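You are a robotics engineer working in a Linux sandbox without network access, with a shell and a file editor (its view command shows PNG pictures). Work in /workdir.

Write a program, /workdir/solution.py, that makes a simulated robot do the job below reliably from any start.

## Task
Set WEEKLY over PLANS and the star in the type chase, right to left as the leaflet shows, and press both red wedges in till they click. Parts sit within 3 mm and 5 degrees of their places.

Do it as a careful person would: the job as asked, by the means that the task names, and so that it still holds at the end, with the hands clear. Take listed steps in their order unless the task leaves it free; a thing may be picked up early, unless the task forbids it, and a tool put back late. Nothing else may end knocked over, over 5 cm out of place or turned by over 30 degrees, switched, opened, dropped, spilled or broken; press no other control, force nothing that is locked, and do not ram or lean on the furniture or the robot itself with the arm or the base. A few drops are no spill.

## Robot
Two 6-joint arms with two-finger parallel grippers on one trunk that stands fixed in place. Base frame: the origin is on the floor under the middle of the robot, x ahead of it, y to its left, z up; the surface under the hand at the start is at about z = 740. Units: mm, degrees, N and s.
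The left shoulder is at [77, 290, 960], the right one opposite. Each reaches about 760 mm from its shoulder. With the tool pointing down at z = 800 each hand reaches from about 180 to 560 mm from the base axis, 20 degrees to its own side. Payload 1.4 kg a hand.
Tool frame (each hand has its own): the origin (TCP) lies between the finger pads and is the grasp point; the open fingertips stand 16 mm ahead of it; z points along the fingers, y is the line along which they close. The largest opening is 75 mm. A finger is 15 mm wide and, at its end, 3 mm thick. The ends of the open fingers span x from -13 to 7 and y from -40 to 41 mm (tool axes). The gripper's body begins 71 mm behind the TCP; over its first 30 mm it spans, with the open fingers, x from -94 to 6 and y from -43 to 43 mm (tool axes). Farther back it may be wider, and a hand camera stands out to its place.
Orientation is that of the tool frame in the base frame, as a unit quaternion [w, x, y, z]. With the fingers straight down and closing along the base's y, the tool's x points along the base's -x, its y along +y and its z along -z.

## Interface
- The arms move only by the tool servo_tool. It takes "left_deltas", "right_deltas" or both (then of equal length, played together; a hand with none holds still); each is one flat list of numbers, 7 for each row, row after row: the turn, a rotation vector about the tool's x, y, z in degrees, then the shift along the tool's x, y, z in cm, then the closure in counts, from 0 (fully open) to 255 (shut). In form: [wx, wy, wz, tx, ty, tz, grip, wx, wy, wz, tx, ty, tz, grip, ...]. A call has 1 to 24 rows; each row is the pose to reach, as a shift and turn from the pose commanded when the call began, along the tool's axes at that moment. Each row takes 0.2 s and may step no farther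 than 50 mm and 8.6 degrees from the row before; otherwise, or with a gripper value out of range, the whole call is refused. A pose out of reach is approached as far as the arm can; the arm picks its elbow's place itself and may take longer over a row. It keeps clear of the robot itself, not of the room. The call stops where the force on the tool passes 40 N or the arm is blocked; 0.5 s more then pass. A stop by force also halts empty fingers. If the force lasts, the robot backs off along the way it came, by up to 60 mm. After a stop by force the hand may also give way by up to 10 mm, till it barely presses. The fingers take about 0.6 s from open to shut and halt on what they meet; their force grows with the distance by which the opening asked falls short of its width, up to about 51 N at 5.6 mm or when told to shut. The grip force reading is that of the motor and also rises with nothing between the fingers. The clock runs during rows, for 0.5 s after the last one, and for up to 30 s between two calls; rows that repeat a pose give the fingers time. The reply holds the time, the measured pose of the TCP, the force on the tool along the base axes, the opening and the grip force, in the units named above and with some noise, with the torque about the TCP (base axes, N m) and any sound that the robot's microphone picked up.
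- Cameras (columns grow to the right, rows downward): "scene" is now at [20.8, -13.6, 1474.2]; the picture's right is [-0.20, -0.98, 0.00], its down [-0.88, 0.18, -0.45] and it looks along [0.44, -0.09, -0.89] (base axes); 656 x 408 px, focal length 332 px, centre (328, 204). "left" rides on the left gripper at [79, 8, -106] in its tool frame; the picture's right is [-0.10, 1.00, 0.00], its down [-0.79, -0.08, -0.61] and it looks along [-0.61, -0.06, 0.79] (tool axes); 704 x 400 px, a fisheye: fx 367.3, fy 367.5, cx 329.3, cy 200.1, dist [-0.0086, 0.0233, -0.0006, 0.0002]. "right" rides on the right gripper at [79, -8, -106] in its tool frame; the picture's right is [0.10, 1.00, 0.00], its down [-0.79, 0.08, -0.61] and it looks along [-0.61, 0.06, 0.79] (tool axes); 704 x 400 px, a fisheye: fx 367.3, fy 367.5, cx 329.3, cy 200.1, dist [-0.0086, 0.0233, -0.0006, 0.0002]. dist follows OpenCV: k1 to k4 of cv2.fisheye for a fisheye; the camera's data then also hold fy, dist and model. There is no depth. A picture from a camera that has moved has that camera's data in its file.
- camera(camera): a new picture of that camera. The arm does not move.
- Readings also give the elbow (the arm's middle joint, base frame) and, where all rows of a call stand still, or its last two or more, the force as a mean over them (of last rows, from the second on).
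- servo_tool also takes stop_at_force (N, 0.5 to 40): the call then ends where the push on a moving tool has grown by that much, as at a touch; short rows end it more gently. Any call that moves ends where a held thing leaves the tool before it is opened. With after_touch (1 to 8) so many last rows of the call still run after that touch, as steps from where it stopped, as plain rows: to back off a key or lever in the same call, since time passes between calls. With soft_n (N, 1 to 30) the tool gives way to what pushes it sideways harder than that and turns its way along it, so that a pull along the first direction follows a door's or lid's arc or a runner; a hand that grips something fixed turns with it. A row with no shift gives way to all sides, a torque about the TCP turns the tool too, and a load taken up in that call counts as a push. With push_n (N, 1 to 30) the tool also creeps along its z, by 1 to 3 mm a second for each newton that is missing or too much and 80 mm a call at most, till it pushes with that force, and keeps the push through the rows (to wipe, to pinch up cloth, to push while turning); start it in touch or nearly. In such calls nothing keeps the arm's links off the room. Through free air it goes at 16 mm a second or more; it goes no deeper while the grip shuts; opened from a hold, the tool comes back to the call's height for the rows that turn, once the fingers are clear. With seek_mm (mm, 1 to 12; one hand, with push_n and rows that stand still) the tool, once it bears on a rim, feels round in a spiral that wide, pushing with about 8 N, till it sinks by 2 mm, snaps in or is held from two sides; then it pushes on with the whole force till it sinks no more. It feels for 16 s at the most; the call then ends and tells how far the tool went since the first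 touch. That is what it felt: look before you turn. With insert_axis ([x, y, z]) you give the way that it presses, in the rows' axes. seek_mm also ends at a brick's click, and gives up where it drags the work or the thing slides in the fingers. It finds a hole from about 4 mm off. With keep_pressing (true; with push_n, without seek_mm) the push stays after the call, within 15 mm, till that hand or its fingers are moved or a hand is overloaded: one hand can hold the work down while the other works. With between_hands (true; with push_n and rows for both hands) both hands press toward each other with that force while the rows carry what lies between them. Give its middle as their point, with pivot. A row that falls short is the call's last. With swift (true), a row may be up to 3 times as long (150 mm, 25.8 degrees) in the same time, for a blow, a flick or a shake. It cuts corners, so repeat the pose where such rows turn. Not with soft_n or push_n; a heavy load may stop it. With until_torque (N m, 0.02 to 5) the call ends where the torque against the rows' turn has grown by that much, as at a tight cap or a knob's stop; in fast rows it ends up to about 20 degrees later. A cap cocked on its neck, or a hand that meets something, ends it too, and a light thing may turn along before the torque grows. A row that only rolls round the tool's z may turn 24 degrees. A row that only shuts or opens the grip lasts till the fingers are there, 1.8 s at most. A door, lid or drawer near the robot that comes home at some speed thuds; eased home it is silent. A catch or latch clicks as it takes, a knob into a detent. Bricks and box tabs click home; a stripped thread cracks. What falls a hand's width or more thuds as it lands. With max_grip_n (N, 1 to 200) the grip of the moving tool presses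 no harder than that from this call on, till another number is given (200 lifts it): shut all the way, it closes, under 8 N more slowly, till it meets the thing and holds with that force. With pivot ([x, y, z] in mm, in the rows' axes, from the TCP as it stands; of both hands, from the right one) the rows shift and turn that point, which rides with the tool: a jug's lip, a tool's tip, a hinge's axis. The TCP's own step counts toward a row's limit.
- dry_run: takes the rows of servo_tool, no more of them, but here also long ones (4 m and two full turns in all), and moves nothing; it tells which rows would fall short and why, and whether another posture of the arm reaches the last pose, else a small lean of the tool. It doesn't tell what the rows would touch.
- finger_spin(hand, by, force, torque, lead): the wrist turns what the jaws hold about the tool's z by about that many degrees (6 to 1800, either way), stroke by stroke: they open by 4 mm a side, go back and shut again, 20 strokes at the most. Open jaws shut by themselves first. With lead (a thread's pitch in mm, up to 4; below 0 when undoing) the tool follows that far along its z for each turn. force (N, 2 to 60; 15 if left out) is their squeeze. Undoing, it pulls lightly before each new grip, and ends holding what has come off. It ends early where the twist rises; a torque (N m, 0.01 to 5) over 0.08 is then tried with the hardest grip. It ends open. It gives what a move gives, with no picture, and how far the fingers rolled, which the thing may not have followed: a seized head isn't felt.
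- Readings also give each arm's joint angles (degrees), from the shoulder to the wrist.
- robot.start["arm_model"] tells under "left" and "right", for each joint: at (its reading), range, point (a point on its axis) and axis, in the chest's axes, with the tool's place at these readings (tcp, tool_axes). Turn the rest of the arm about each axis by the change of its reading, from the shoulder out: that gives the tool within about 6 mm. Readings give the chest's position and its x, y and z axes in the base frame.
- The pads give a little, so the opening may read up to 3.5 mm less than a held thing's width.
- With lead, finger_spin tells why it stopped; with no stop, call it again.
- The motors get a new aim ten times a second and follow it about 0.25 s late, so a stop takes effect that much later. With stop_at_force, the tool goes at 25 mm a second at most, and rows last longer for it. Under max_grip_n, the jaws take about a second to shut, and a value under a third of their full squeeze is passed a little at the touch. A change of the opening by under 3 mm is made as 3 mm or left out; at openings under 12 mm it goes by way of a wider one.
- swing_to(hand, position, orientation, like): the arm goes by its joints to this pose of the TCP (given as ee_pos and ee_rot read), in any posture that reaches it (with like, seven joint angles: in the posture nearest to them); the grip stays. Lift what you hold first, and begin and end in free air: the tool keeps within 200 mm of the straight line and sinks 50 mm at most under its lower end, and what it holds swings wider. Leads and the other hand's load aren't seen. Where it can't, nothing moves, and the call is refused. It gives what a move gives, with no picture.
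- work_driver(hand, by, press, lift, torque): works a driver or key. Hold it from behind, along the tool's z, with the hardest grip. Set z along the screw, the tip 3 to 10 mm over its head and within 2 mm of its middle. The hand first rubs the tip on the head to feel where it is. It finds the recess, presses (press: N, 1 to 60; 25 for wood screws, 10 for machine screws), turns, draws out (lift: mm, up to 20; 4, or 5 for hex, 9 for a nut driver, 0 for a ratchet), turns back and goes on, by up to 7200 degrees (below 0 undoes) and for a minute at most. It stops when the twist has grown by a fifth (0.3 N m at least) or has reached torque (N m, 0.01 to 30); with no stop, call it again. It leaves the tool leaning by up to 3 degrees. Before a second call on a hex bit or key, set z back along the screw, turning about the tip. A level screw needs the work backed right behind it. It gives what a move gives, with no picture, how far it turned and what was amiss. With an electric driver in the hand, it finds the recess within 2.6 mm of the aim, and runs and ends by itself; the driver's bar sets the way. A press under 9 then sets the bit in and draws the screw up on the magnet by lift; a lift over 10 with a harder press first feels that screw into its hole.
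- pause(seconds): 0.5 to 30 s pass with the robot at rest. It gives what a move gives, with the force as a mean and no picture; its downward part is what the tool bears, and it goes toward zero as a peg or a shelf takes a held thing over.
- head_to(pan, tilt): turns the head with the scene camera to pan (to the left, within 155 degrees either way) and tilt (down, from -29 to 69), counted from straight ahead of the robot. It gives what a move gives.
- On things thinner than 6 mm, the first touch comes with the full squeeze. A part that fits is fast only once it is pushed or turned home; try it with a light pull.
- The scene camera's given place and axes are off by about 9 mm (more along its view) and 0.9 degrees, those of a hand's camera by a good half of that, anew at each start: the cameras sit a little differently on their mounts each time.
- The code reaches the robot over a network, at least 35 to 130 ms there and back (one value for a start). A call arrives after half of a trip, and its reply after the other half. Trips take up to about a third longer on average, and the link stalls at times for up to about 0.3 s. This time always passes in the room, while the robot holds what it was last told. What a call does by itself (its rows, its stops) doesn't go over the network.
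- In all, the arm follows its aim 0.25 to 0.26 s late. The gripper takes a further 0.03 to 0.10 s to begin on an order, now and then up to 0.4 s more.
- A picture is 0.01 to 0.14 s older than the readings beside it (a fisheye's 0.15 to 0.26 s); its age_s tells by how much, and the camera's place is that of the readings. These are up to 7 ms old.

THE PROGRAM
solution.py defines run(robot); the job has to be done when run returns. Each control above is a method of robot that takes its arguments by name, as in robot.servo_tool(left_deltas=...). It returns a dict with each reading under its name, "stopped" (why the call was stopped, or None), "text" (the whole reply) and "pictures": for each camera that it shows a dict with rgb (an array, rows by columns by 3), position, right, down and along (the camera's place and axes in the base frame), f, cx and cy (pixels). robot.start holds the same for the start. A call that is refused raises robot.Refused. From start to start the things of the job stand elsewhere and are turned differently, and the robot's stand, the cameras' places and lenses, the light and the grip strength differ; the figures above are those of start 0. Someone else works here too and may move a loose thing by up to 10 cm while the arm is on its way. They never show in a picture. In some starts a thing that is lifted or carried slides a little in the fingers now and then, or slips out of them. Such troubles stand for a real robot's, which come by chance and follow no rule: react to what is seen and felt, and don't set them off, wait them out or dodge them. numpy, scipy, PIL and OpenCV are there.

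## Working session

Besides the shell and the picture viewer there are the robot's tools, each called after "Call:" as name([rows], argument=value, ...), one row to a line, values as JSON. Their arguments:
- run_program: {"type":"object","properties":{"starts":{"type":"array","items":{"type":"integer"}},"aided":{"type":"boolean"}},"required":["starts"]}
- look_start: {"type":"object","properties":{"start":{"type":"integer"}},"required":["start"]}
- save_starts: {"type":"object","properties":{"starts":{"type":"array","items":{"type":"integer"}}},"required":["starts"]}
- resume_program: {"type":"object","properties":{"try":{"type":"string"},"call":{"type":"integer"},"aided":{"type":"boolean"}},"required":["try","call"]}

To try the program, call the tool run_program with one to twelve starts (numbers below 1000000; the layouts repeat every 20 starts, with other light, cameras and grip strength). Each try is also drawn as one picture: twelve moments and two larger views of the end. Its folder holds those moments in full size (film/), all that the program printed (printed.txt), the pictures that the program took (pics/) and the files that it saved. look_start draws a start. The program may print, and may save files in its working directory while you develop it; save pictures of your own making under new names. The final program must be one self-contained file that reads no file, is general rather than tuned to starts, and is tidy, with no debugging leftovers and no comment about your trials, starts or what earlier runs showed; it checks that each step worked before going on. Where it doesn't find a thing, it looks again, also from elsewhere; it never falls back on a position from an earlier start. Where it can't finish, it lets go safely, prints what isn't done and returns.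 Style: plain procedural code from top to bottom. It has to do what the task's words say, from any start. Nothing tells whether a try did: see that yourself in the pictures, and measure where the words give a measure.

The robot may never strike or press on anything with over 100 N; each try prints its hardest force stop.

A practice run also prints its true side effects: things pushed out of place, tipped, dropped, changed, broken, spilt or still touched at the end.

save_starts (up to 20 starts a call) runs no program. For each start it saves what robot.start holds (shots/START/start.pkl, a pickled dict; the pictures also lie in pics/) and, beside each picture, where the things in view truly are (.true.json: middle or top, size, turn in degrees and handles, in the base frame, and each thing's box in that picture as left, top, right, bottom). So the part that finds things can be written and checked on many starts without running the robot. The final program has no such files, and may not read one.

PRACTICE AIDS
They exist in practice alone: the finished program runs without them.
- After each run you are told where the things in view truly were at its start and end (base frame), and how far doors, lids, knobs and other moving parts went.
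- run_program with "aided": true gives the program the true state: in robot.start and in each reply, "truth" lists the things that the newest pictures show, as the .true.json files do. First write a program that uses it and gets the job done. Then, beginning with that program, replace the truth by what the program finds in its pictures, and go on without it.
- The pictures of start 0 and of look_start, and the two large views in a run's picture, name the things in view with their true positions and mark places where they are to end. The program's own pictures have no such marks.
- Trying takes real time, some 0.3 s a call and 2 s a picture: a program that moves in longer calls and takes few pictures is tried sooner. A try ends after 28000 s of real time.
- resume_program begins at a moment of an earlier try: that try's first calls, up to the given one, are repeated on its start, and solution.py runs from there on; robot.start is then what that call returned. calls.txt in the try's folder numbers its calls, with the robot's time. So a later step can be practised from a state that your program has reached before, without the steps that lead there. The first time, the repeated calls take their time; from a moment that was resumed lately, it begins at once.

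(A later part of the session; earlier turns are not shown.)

```bash
cd /workdir; cat src/p2.py src/p3.py
```

```text
# ---------------------------------------------------------------- the things

TABLE, TRAY = 740, 746
CELL = 4  # of the map of the table, whose rows run along x
MAP_X, MAP_Y = np.arange(140, 741, CELL), np.arange(-600, 601, CELL)
LEAFLET_LEAN = .3
CHASE_HALF, CHASE_HEIGHT = (89.1, 52), 20  # its frame: the middle of its top, x against the arrow
CHANNEL_END, CHANNEL_MIDDLE, CHANNEL_HALF, CHANNEL_DEPTH = 75.05, 26.05, 12.35, 10
LINES = {1: 'WEEKLY', -1: 'PLANS*'}
WEDGE, BLANK = 'wedge', 'blank'  # a blank is a block whose face is not uppermost
WIDTH = {'W': 28.9, 'E': 19.6, 'K': 22., 'L': 17.8, 'Y': 21.5, 'P': 19.7, 'A': 23., 'N': 24.4, 'S': 18., '*': 26.6,
         'M': 27., 'R': 22., 'T': 21., WEDGE: 18., BLANK: 21.}
RELIEF = 2  # how far a letter's face stands above its wood
# The letters' faces as they are seen from above, that is mirrored; a bar parts an outline from its hole.
FACES = {
    'W': '-8.4,-10 -3.1,-10 0,4.5 3.1,-10 8.4,-10 13.2,10 8.8,10 5.6,-5 2.5,10 -2.5,10 -5.6,-5 -8.8,10 -13.2,10',
    'E': '-8.1,-10 8.1,-10 8.1,10 -7.7,10 -7.7,6.4 3.8,6.4 3.8,2 -7,2 -7,-1.7 3.8,-1.7 3.8,-6.4 -8.1,-6.4',
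    'K': '5.2,-10 9.6,-10 9.6,10 5.2,10 5.2,.9 -3.4,10 -9,10 -.4,1.5 -9.6,-10 -4.3,-10 3.2,-.8 5.2,-3',
    'L': '-7.5,-10 7.5,-10 7.5,10 3,10 3,-6.5 -7.5,-6.5',
    'Y': '-2.3,-10 2.3,-10 2.3,-1.8 9.4,10 4.6,10 0,2 -4.6,10 -9.4,10 -2.3,-1.8',
    'P': '4.1,-10 8.4,-10 8.4,10 -1.4,10 -5.1,9.3 -7.9,7.3 -8.5,3.7 -7.8,.1 -5.1,-2.4 -1.6,-3.2 4.1,-3.2 | '
         '4.1,6.5 4.1,.5 -1.3,.5 -3.4,1.5 -3.9,3.6 -3.2,5.6 -1.2,6.5',
    'A': '-10.1,-10 -5.6,-10 -3.9,-4.9 3.9,-4.9 5.6,-10 10.1,-10 2.7,10 -2.7,10 | -2.8,-1.6 0,6.9 2.8,-1.6',
    'N': '-10.5,-10 -4.3,-10 5.8,4.7 5.8,-10 10.5,-10 10.5,10 4.3,10 -5.8,-4.7 -5.8,10 -10.5,10',
    'S': '-3.7,4.3 -2.4,6.4 -.2,6.9 1.9,6.3 2.5,5 2.2,2.7 .3,2.4 -5.8,.4 -7.5,-1.8 -7.6,-5.2 -6.9,-8 -3.8,-10 '
         '-.2,-10.3 3.5,-9.8 6.6,-7.9 7.7,-4.7 4.2,-3.9 2.5,-6.4 -.2,-6.9 -2.8,-6.5 -3.7,-4.8 -3.3,-2.5 -1.1,-2.1 '
         '4.9,-.1 6.8,2.3 6.8,5.3 5.9,8.1 3.2,9.9 -.2,10.2 -3.9,9.9 -6.5,8.1 -7.3,5',
    '*': '0,10.4 -2.9,2.9 -11,2.5 -4.7,-2.5 -6.8,-10.4 0,-5.9 6.8,-10.4 4.7,-2.5 11,2.5 2.9,2.9',
    'M': '-11.9,-10 -7.5,-10 -7.5,6.6 -2,-10 2,-10 7.5,6.6 7.5,-10 11.9,-10 11.9,10 5.1,10 0,-4.4 -5.1,10 -11.9,10',
    'R': '5,-10 9.4,-10 9.4,10 -2.1,10 -5.7,9.2 -8.1,7 -8.5,3.7 -7.6,.4 -4.5,-2 -9.4,-10 -4.4,-10 0,-2.6 5,-2.6 | '
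         '5,6.6 5,1.1 -1.7,1.1 -3.5,2.2 -3.9,3.8 -3.4,5.5 -1.7,6.6',
    'T': '-2.3,-10 2.3,-10 2.3,6.5 8.9,6.5 8.9,10 -8.9,10 -8.9,6.5 -2.3,6.5'}
OUTLINES = {name: [np.array([point.split(',') for point in loop.split()], float) for loop in text.split('|')]
            for name, text in FACES.items()}
TAPER = np.array([2.9, .6, 7.6])  # of the wedge's foot: by how much it narrows along x and y, and its height
CORNERS = np.array(list(itertools.product((-1, 1), repeat=3)))
# The right hand's fingers as its camera sees them (tool axes, y from each finger's inner face).
FINGER_CHAINS = [
    (-1, [(2.7, -25.1, -67.3), (4.6, -23.8, -49.3), (5.5, -7.4, -11.8), (5.1, -2.6, 16.8), (3.6, .15, 17.5),
          (-10, .64, 12), (-41.6, -1.06, -24.5)]),
    (-1, [(5.8, 9.1, -63.7), (5.5, 31.6, -63.5)]),
    (-1, [(1.6, 35.9, -63), (2.6, 35.5, -71.4)]),
    (1, [(-43.9, 1.8, -27.2), (-8, -.14, 14), (4.3, .43, 16.5), (5.4, 3.1, 16), (5.6, 7.8, -11.7),
         (5.7, 25.3, -54), (5.4, 25.5, -67.1)])]


def half_size(name):
    """A part's frame is at its middle, with x along its line and z out of its face."""
    return np.array([WIDTH[name] / 2, 12, 10.5 if name == WEDGE else 11.5])


def solid(name):
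    """The corners of a part's wood, or of the wedge."""
    half = half_size(name)
    points = CORNERS * half
    if name != WEDGE:
        return np.minimum(points, half - [0, 0, RELIEF])
    foot = points[points[:, 2] < 0]
    return np.vstack([points[points[:, 2] > 0], foot + TAPER * [0, 0, 1], foot - np.sign(foot) * TAPER * [1, 1, 0]])


def slot(name, line, index):
    """The place of a part in the chase's frame."""
    before = sum(WIDTH[letter] + .2 for letter in LINES[line][:index])
    x = CHANNEL_END - before - WIDTH[name] / 2 if name != WEDGE else -before / 2
    return shift(x, line * CHANNEL_MIDDLE, half_size(name)[2] - CHANNEL_DEPTH)


# ---------------------------------------------------------------- pictures

def camera_pose(picture):
    m = shift(*picture['position'])
    m[:3, :3] = Rotation.from_matrix(np.c_[picture['right'], picture['down'], picture['along']]).as_matrix()
    return m


def photograph(camera):
    reply = S.robot.camera(camera=camera)
    listen(reply)
    return reply['pictures'][camera]


def make_view(picture, camera):
    rgb = picture['rgb'].astype(np.float32)
    return SimpleNamespace(lens=picture, rgb=rgb, camera=camera, hidden=np.zeros(rgb.shape[:2], np.uint8),
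                           light=cv2.GaussianBlur(((rgb + 4) / 120) ** 2.2, (0, 0), .7))


def look(hand):
    """A picture from a hand's camera, with the camera's true pose and the fingers marked as hiding things."""
    arm = S.arms[hand]
    if not arm.still:
        take_readings(S.robot.pause(seconds=.6))
        arm.still = True
    picture = photograph(hand)
    arm.q = inverse(hand, camera_pose(picture) @ inv(arm.given_mount))
    view = make_view(picture, tool(hand) @ arm.mount)
    view.hand, view.q, view.tool, view.width = hand, link_angles(hand), tool(hand), arm.width
    hide_fingers(view, 2 if arm.calibrated else 16)
    return view


def project(view, points):
    """The pixels of points given in the base frame."""
    lens = view.lens
    x, y, z = np.moveaxis(place(inv(view.camera), points), -1, 0)
    if 'dist' in lens:
        r = np.hypot(x, y) + 1e-9
        angle = np.arctan2(r, z)
        scale = angle * np.polyval([*lens['dist'][::-1], 1], angle ** 2) / r
    else:
        scale = 1 / np.maximum(z, 1)
    return np.stack([lens['f'] * x * scale + lens['cx'], lens.get('fy', lens['f']) * y * scale + lens['cy']], -1)


def finger_chains(hand, width):
    chains = [np.array(chain) + [0, side * width / 2, 0] for side, chain in FINGER_CHAINS]
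    return chains if hand == 'right' else [chain[::-1] * [1, -1, 1] for chain in chains]


def hide_fingers(view, margin):
    chains = finger_chains(view.hand, view.width)
    for chain in (chains[0], chains[3]):
        outline = project(view, place(view.tool, chain))
        outline = np.vstack([outline, [outline[-1, 0], 500], [outline[0, 0], 500]]).astype(np.int32)
        cv2.fillPoly(view.hidden, [outline], 1)
        cv2.polylines(view.hidden, [outline], True, 1, 2 * margin)
    view.hidden[315:] = 1
    view.room = cv2.distanceTransform(np.pad(1 - view.hidden[1:-1, 1:-1], 1), cv2.DIST_L2, 3)  # to the nearest of those


def hidden_by(view, parts):
    """The view's hidden pixels together with those of the given parts (name, pose)."""
    hidden = view.hidden.copy()
    for name, m in parts:
        pixels = project(view, place(m, CORNERS * (half_size(name) + 1.5)))
        cv2.fillConvexPoly(hidden, cv2.convexHull(pixels.astype(np.int32)), 1)
    return hidden


def flatten(view, frame, half_x, half_y, scale):
    """The picture of the frame's xy plane as seen square on, with x to the right and y downward."""
    xs, ys = (np.arange(-round(half * scale), round(half * scale) + 1) / scale for half in (half_x, half_y))
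    x, y = np.meshgrid(xs, ys)
    pixels = project(view, place(frame, np.stack([x, y, 0 * x], -1))).astype(np.float32)
    rgb = cv2.remap(view.rgb, pixels, None, cv2.INTER_LINEAR, borderMode=cv2.BORDER_REPLICATE)
    return rgb, cv2.remap(view.hidden, pixels, None, cv2.INTER_NEAREST, borderValue=1) == 0


# ---------------------------------------------------------------- fitting models to edges

BRIGHT, WARM, RED, ANY = np.full(3, 1 / 3), np.array([.6, .4, 0]), np.array([.8, -.5, -.3]), np.zeros(3)


def edges(a, b, colour, step):
    """Points on the edges from a to b, as rows of point, direction and the colour that is stronger to their left."""
    length = norm(b - a, axis=1)
    span = np.maximum(length - 1.5, 0)
    count = np.maximum(1, np.round(span / step)).astype(int)
    edge = np.repeat(np.arange(len(a)), count)
    share = (np.arange(len(edge)) - (np.cumsum(count) - count)[edge] + .5) / count[edge] - .5
    along = unit(b - a)[edge]
    return np.c_[(a + b)[edge] / 2 + along * (share * span[edge])[:, None], along, np.tile(colour, (len(edge), 1))]


def loop_edges(loop, z, eye):
    """The ends of a level outline's edges, and how far the eye lies to the right of each."""
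    a = np.c_[np.asarray(loop, float), np.full(len(loop), float(z))]
    b = np.roll(a, -1, 0)
    return a, b, np.cross(eye - a, unit(b - a))[:, 2]


def rectangle(x, y, half_x, half_y):
    return np.array([(-1, -1), (1, -1), (1, 1), (-1, 1)]) * [half_x, half_y] + [x, y]


ARROW = np.array([(24.1, 0), (36.3, -6.05), (36.3, -2), (66.3, -2), (66.3, 2), (36.3, 2), (36.3, 6.05)])
MARKS = [rectangle(-81.95, line * CHANNEL_MIDDLE, 5.15, 9.05) for line in LINES]


def chase_model(view, eye):
    a, b, facing = loop_edges(rectangle(0, 0, *CHASE_HALF), 0, eye)
    far, near, foot = facing < -3, facing > .14 * eye[2], np.array([0, 0, CHASE_HEIGHT])
    rows = [edges(a[far], b[far], ANY, 3), edges(a[near], b[near], BRIGHT, 3),
            edges(a[near] - foot, b[near] - foot, -WARM, 6), edges(*loop_edges(ARROW, 0, eye)[:2], WARM, 1.5)]
    for line, mark in zip(LINES, MARKS):
        rows.append(edges(*loop_edges(mark, 0, eye)[:2], RED, 1.5))
        for z, bevel, colour, step in (0, .3, BRIGHT, 3), (-CHANNEL_DEPTH, 0, -BRIGHT, 6):
            outline = rectangle(0, line * CHANNEL_MIDDLE, CHANNEL_END + bevel, CHANNEL_HALF + bevel)
            a, b, facing = loop_edges(outline[::-1], z, eye)
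            rows.append(edges(a[facing > .14 * eye[2]], b[facing > .14 * eye[2]], colour, step))
    return np.vstack(rows)


def silhouette(points, eye, colour, step=1.5):
    ahead = unit(points.mean(0) - eye)
    right = unit(np.cross(ahead, np.eye(3)[abs(ahead).argmin()]))
    rays = (points - eye) / ((points - eye) @ ahead)[:, None]
    flat = np.c_[rays @ right, rays @ np.cross(right, ahead)].astype(np.float32)
    a = points[cv2.convexHull(flat * 100, returnPoints=False).ravel()]
    return edges(a, np.roll(a, -1, 0), colour, step)


def part_model(name, up=(0, 0, 1)):
    """The edges of a part whose side with the normal up is uppermost."""
    points, top = solid(name), half_size(name)[2]
    axis = np.abs(up).argmax()
    up = np.eye(3)[axis] * np.sign(up[axis])
    roof = points[points @ up > (points @ up).max() - 4.5]
    across = np.roll(up, 1)
    roof = roof[np.arctan2((roof - roof.mean(0)) @ np.cross(up, across), (roof - roof.mean(0)) @ across).argsort()]

    def model(view, eye):
        rows = [silhouette(points, eye, ANY, 2.)]
        if name not in OUTLINES or up[2] < 1:
            a, b = roof, np.roll(roof, -1, 0)
            near = np.cross(eye - a, unit(b - a)) @ up > .2 * norm(eye)
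            rows.append(edges(a[near], b[near], BRIGHT, 1.5))
        for loop in OUTLINES.get(name, []) if eye[2] - top > .25 * norm(eye) else []:
            a, b, facing = loop_edges(loop, top, eye)
            wall = np.outer(facing > 0, [0, 0, RELIEF])
            rows.append(edges(a - wall, b - wall, -WARM, 1.2))
        return np.vstack(rows)
    return model


def find_edges(view, m, rows, reach, hidden):
    """Looks across each model point for its edge: pixel, normal, offset of the edge, weight, and whether in view."""
    points, colour = place(m, rows[:, :3]), rows[:, 6:]
    pixels = project(view, points)
    along = unit(project(view, place(m, rows[:, :3] + .2 * rows[:, 3:6])) - pixels)
    normal = np.c_[-along[:, 1], along[:, 0]]
    offsets = np.arange(-reach - 1.5, reach + 1.6, .5)
    grid = pixels[:, None] + offsets[:, None] * normal[:, None]
    profile = sum(cv2.remap(view.light, (grid + k * along[:, None]).astype(np.float32), None, cv2.INTER_LINEAR,
                            borderMode=cv2.BORDER_REPLICATE) for k in (-1, 0, 1)) / 3
    fall, offsets = profile[:, :-2] - profile[:, 2:], offsets[1:-1]
    grey = fall.mean(2)
    step = np.where(colour.any(1)[:, None], (fall * colour[:, None]).sum(2),
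                    np.hypot(grey, 1.5 * norm(fall - grey[..., None], axis=2)))
    strength = step * 2.5 / (cv2.blur(profile.mean(2), (9, 1))[:, 1:-1] + .01) ** .77
    peak = (step[:, 1:-1] >= step[:, :-2]) & (step[:, 1:-1] > step[:, 2:])
    merit = np.where(peak, strength[:, 1:-1], 0) * np.exp(-(offsets[1:-1] / reach) ** 2)
    i, k = np.arange(len(rows)), merit.argmax(1) + 1
    before, at, after = step[i, k - 1], step[i, k], step[i, k + 1]
    found = offsets[k] + np.clip(.25 * (before - after) / np.minimum(before - 2 * at + after, -1e-6), -.5, .5)
    size = np.array(hidden.shape[::-1])
    column, row = np.clip(np.round(pixels), 0, size - 1).astype(int).T
    seen = ((pixels > 4) & (pixels < size - 5)).all(1) & (hidden[row, column] == 0)
    weight = np.clip(strength[i, k] * np.where(colour.any(1), 3.3, 2.2) - .5, 0, 1) * seen
    return pixels, normal, found, weight * (merit.max(1) > 0), seen


def fit(views, guess, model, sigma, reaches=(5, 3, 2, 2), covers=()):
    """Moves a model from its guessed pose onto the edges in the views; sigma is how far off the guess may be.

    The result holds the pose, the share of the visible model that lies on edges, and how many points do.
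    """
    v, prior = np.zeros(6), np.diag(1 / np.square(np.array(sigma, float)))
    hidden = [hidden_by(view, covers) for view in views]
    for reach in reaches:
        m, parts = guess @ pose(v), []
        for view, mask in zip(views, hidden):
            rows = model(view, (inv(m) @ view.camera)[:3, 3])
            pixels, normal, found, weight, seen = find_edges(view, m, rows, reach, mask)
            rates = [((project(view, place(guess @ pose(v + .05 * e), rows[:, :3])) - pixels) * normal).sum(1) / .05
                     for e in np.eye(6)]
            parts.append((np.stack(rates, 1), found, weight, seen))
        rates, found, weight, seen = (np.concatenate(column) for column in zip(*parts))
        change = np.zeros(6)
        for k in range(8):
            trust = weight / (1 + ((found - rates @ change) / max(.6, reach * .6 * .7 ** k)) ** 2) ** 2
            weighted = rates.T * trust * 2
            change = np.linalg.solve(weighted @ rates + prior, weighted @ found - prior @ v)
        v = v + change
    return SimpleNamespace(pose=guess @ pose(v), share=trust.sum() / max(seen.sum(), 1), points=trust.sum(),
                           seen=seen.mean(), spread=np.sqrt(np.diag(inv(weighted @ rates + prior))))


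# ---------------------------------------------------------------- finding the chase

def drawn(polygons, frame, half, scale):
    """A square picture of level polygons, given in the frame, in the layout that flatten has."""
    size = 2 * round(half * scale) + 1
    image = np.zeros((size * 4, size * 4), np.uint8)
    loops = [place(frame, np.c_[p, np.zeros(len(p))])[:, :2] * scale * 4 + size * 2 - .5 for p in polygons]
    cv2.fillPoly(image, [np.round(p * 16).astype(np.int32) for p in loops], 255, shift=4)
    return cv2.resize(image, (size, size), interpolation=cv2.INTER_AREA).astype(np.float32) / 255


def colour_ratios(rgb):
    """How warm (red over blue) and how red (red over green) the pixels are, as logarithms."""
    level = np.log(rgb + 6)
    return level[..., 0] - level[..., 2], level[..., 0] - level[..., 1]


def chase_guesses(view, centre, radius, count=3):
    """The likeliest poses of the chase around a point: a grey frame on the warmer table, with two red marks."""
    scale, half = .25, 116
    frame = shift(centre[0], centre[1], TABLE + CHASE_HEIGHT)
    rgb, seen = flatten(view, frame, radius + half, radius + half, 2 * scale)
    warm, red = colour_ratios(cv2.GaussianBlur(rgb, (0, 0), 1)[::2, ::2])
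    seen, grey = seen[::2, ::2], warm + .3 * np.log(rgb[::2, ::2].mean(2) + 6)
    if seen.sum() < 500:
        return []
    low, high = np.percentile(grey[seen], [8, 75])
    grey = (np.clip((high + low - 2 * grey) / (high - low + .01), -1, 1) * seen).astype(np.float32)
    red = (np.clip((red - np.median(red[seen]) - .2) / .4, 0, 1) * seen).astype(np.float32)
    outline, found = rectangle(0, 0, *CHASE_HALF), []
    channels = [rectangle(0, line * CHANNEL_MIDDLE, CHANNEL_END, CHANNEL_HALF) for line in LINES]
    for yaw in range(0, 360, 5):
        m = turn(2, yaw)
        body, marks = drawn([outline] + channels + MARKS, m, half, scale), drawn(MARKS, m, half, scale)
        ring = drawn([rectangle(0, 0, 103, 66), rectangle(0, 0, 91, 54)], m, half, scale)
        score = (cv2.matchTemplate(grey, body / body.sum() - ring / ring.sum(), cv2.TM_CCORR)
                 + cv2.matchTemplate(red, marks / marks.sum(), cv2.TM_CCORR))
        _, best, _, at = cv2.minMaxLoc(score)
        x, y = (np.array(at) - (score.shape[0] - 1) / 2) / scale
        found.append((best, frame @ shift(x, y, 0) @ m))
    guesses = []
    for _, m in sorted(found, key=lambda f: -f[0]):
        if len(guesses) < count and all(apart(m, g) > 25 or m[:2, 0] @ g[:2, 0] < .95 for g in guesses):
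            guesses.append(m)
    return guesses


# ---------------------------------------------------------------- looking and calibrating

CLEAR = 815  # the TCP's height when it travels over the work
LOOSE_CHASE = (.3, .3, 10, 20, 20, 2)  # how far off the chase's guessed pose may be


def rise(hand, height=CLEAR):
    here = tool(hand)
    if here[2, 3] < height - 6:
        glide(hand, [raised(here, height - here[2, 3])], hold=0)


def go(hand, goal):
    """Goes up, over and to a pose, once the other hand is out of the way."""
    for other in SIDE:
        if other != hand:
            park(other)
    S.arms[hand].parked = False
    rise(hand)
    travel(hand, goal)


def park(hand):
    if not S.arms[hand].parked:
        rise(hand, CLEAR + 30)
        here = tool(hand)
        if here[2, 3] < 890:
            travel(hand, shift(340, 290 * SIDE[hand], 890) @ DOWN)
        travel(hand, shift(255, 490 * SIDE[hand], 930) @ turn(2, 40 * SIDE[hand]) @ DOWN)
        S.arms[hand].parked = True


def viewpoint(hand, target, distance, roll=0, lean=0, off_axis=20):
    """An easy pose, near the wished roll and lean, from which the camera sees the target above the fingers."""
    x, y = target[:2] - shoulder(hand)[:2, 3]
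    seen_at = S.arms[hand].mount[:3, 3] + distance * turn(1, -off_axis)[:3, 2]
    options = []
    for r, n in itertools.product(range(-105, 106, 15), (-36, -24, -12, 0, 12, 24)):
        m = shift(*target) @ turn(2, np.degrees(np.arctan2(y, x)) + r) @ DOWN @ turn(1, n) @ shift(*-seen_at)
        m[2, 3] = max(m[2, 3], CLEAR - 10)
        options.append((strain(hand, m) + abs(r - roll) / 25 + abs(n - lean) / 12, m))
    cost, m = min(options, key=lambda option: option[0])
    return m if cost < 15 else None


def set_parts():
    """The parts that have been set, with their poses."""
    return [(name, S.chase @ m) for name, m in S.set.values()]


def fit_chase(view, guess, sigma=LOOSE_CHASE, reaches=(7, 4, 3, 2), held=()):
    covers = [(name, guess @ m) for name, m in S.set.values()] + list(held)
    found = fit([view], guess, chase_model, sigma, reaches, covers)
    return found if found.share > .42 and found.points > 45 else None


def search_chase(view, centre, radius, sigma=LOOSE_CHASE, reaches=(7, 4, 3, 2)):
    fits = [fit_chase(view, guess, sigma, reaches) for guess in chase_guesses(view, centre, radius)]
    return max(filter(None, fits), key=lambda found: found.points, default=None)


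def level(m, z):
    """The pose set level at that height."""
    return shift(m[0, 3], m[1, 3], z) @ turn(2, np.degrees(np.arctan2(m[1, 0], m[0, 0])))


def overview():
    picture = photograph('scene')
    return make_view(picture, camera_pose(picture))


def spot_chase():
    """Finds the chase roughly with the head's camera, with both hands out of the way."""
    for hand in SIDE:
        park(hand)
    for pan, tilt in (0, 63), (20, 56), (-20, 56):
        S.robot.head_to(pan=pan, tilt=tilt)
        found = search_chase(overview(), (400, 0), 260, (1, 1, 5, 10, 10, 5), (3, 2, 2))
        if found:
            S.chase = level(found.pose, TABLE + CHASE_HEIGHT)
            return
    raise RuntimeError('the chase is not to be seen')


def calibrate_mount(hand, views):
    """Finds where the camera sits on the hand from the outline of the fingers."""
    arm = S.arms[hand]
    to_camera = inv(arm.given_mount)
    views = [SimpleNamespace(lens=v.lens, light=v.light, width=v.width, camera=np.eye(4), hidden=0 * v.hidden)
             for v in views]

    def model(view, _):
        chains = [place(to_camera, chain) for chain in finger_chains(hand, view.width)]
        return edges(np.vstack([c[:-1] for c in chains]), np.vstack([c[1:] for c in chains]), BRIGHT, 2.5)

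    rough = max((fit(views[:3], shift(x, y, 0), model, (.1, .1, .1, 5, 5, 7), (14, 8, 4, 3))
                 for x, y in itertools.product((-5, 0, 5), repeat=2)), key=lambda found: found.points)
    arm.mount = arm.given_mount @ inv(fit(views, rough.pose, model, (.3, .3, .3, 4, 4, 6), (3, 2, 2)).pose)


def solve_arm(hand, sightings):
    """Fits the arm's errors to sightings of the chase (joint angles, chase as the camera saw it).

    Returns the worst misfit, in mm.
    """
    arm = S.arms[hand]
    usual = np.r_[.15, .9, 0, 0, 0, 0, 0, -.95, 0, 0, 0, 0, np.zeros(9)]
    freedom = np.r_[.3, .5, .5, 4, 2.5, 3, .2, .4, .1, 30, 30, 30, [.25] * 3, [.7 if arm.calibrated else 5] * 3,
                    20, 50, 50]
    middle = np.array([0, 20, 5, -25, 0, 0.])  # about here the TCP is read where it truly is

    def chase(x):
        return S.chase @ turn(2, x[18]) @ shift(x[19], x[20], 0)

    def misfits(x):
        return np.array([twist(inv(chase(x)) @ true_tool(hand, q, x) @ arm.mount @ pose(x[12:18]) @ seen)
                         for q, seen in sightings]) / [.17, .17, .17, .5, .5, .5]

    def residuals(x):
        drift = (true_tool(hand, middle, x) - forward(hand, middle))[:3, 3]
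        return np.r_[misfits(x).ravel(), (x - usual) / freedom, drift / 3]

    x = least_squares(residuals, np.r_[arm.error, np.zeros(9)], x_scale=freedom, max_nfev=12).x
    worst = abs(misfits(x)).max() / 2
    arm.error, arm.base_inverse, S.chase = x[:12], inv(base_error(hand, x)), chase(x)
    if arm.calibrated:
        arm.mount = arm.mount @ pose(x[12:18])
    return worst


def table_colour(view, chase):
    """Samples of the table's colour from around the chase."""
    rgb, seen = flatten(view, raised(chase, -CHASE_HEIGHT), 125, 88, .25)
    seen[5:-5, 5:-5] = False
    return rgb[seen]


def calibrate(hand):
    """Looks at the chase from all round and works out where the hand and its camera truly are."""
    arm = S.arms[hand]
    for _ in range(3):
        views, sightings, colours, arm.calibrated, arm.mount = [], [], [], False, arm.given_mount
        for roll, lean, distance, width in ((0, 0, 280, 75), (-50, 12, 250, 75), (-100, -12, 220, 50),
                                            (-30, -24, 220, 75), (20, 12, 200, 50), (55, -24, 230, 75),
                                            (100, 0, 210, 75), (0, -12, 200, 34)):
            goal = viewpoint(hand, S.chase[:3, 3], distance, roll * SIDE[hand], lean)
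            if goal is None:
                continue
            arm.grip = grip_count(width)
            go(hand, goal)
            views.append(look(hand))
            found = search_chase(views[-1], S.chase[:2, 3], 130, (6, 6, 10, 20, 20, 20), (14, 10, 7, 4, 3, 2, 2))
            if found:
                sightings.append((views[-1].q, inv(views[-1].camera) @ found.pose))
                solve_arm(hand, sightings)
                colours.append(table_colour(views[-1], found.pose))
        if len(sightings) >= 4:
            calibrate_mount(hand, views)
            arm.calibrated, arm.table = True, np.median(np.vstack(colours), axis=0)
            worst = solve_arm(hand, sightings)
            arm.open_view = make_view(views[0].lens, tool(hand) @ arm.mount)
            arm.open_view.hand, arm.open_view.tool, arm.open_view.width = hand, tool(hand), 75
            hide_fingers(arm.open_view, 2)
            note('cal', hand, len(sightings), worst, arm.error, twist(inv(arm.given_mount) @ arm.mount), twist(S.chase))
            if worst < 3:
                return
        arm.error, arm.base_inverse = np.zeros(12), np.eye(4)
        spot_chase()
    raise RuntimeError(f'the {hand} arm could not be calibrated against the chase')


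def start_up(robot):
    S.robot, S.arms, S.set, S.parts, S.locked = robot, {}, {}, [], 0
    S.votes = np.zeros((len(MAP_Y), len(MAP_X), 3), int)
    S.back = S.paper = np.full(len(MAP_Y), 1e3)
    for hand in SIDE:
        here = read_pose(robot.start, hand)
        mount = inv(here) @ camera_pose(robot.start['pictures'][hand])
        S.arms[hand] = SimpleNamespace(aim=inverse(hand, here), grip=0, error=np.zeros(12), base_inverse=np.eye(4),
                                       given_mount=mount, mount=mount, calibrated=False, parked=False, lost=False,
                                       still=True, stopped_at=None)
    take_readings(robot.start)
    for hand in SIDE:
        find_command(hand)
    spot_chase()
    find_leaflet()
    calibrate('left')
    by_left = S.chase
    calibrate('right')
    if apart(by_left, S.chase) < 22 and by_left[:3, 0] @ S.chase[:3, 0] > .999:  # one frame for both arms
        arm = S.arms['right']
        arm.base_inverse = arm.base_inverse @ S.chase @ inv(by_left)
        arm.error[6:] = twist(inv(shoulder('right')) @ inv(arm.base_inverse) @ shoulder('right'))
        S.chase = by_left
```

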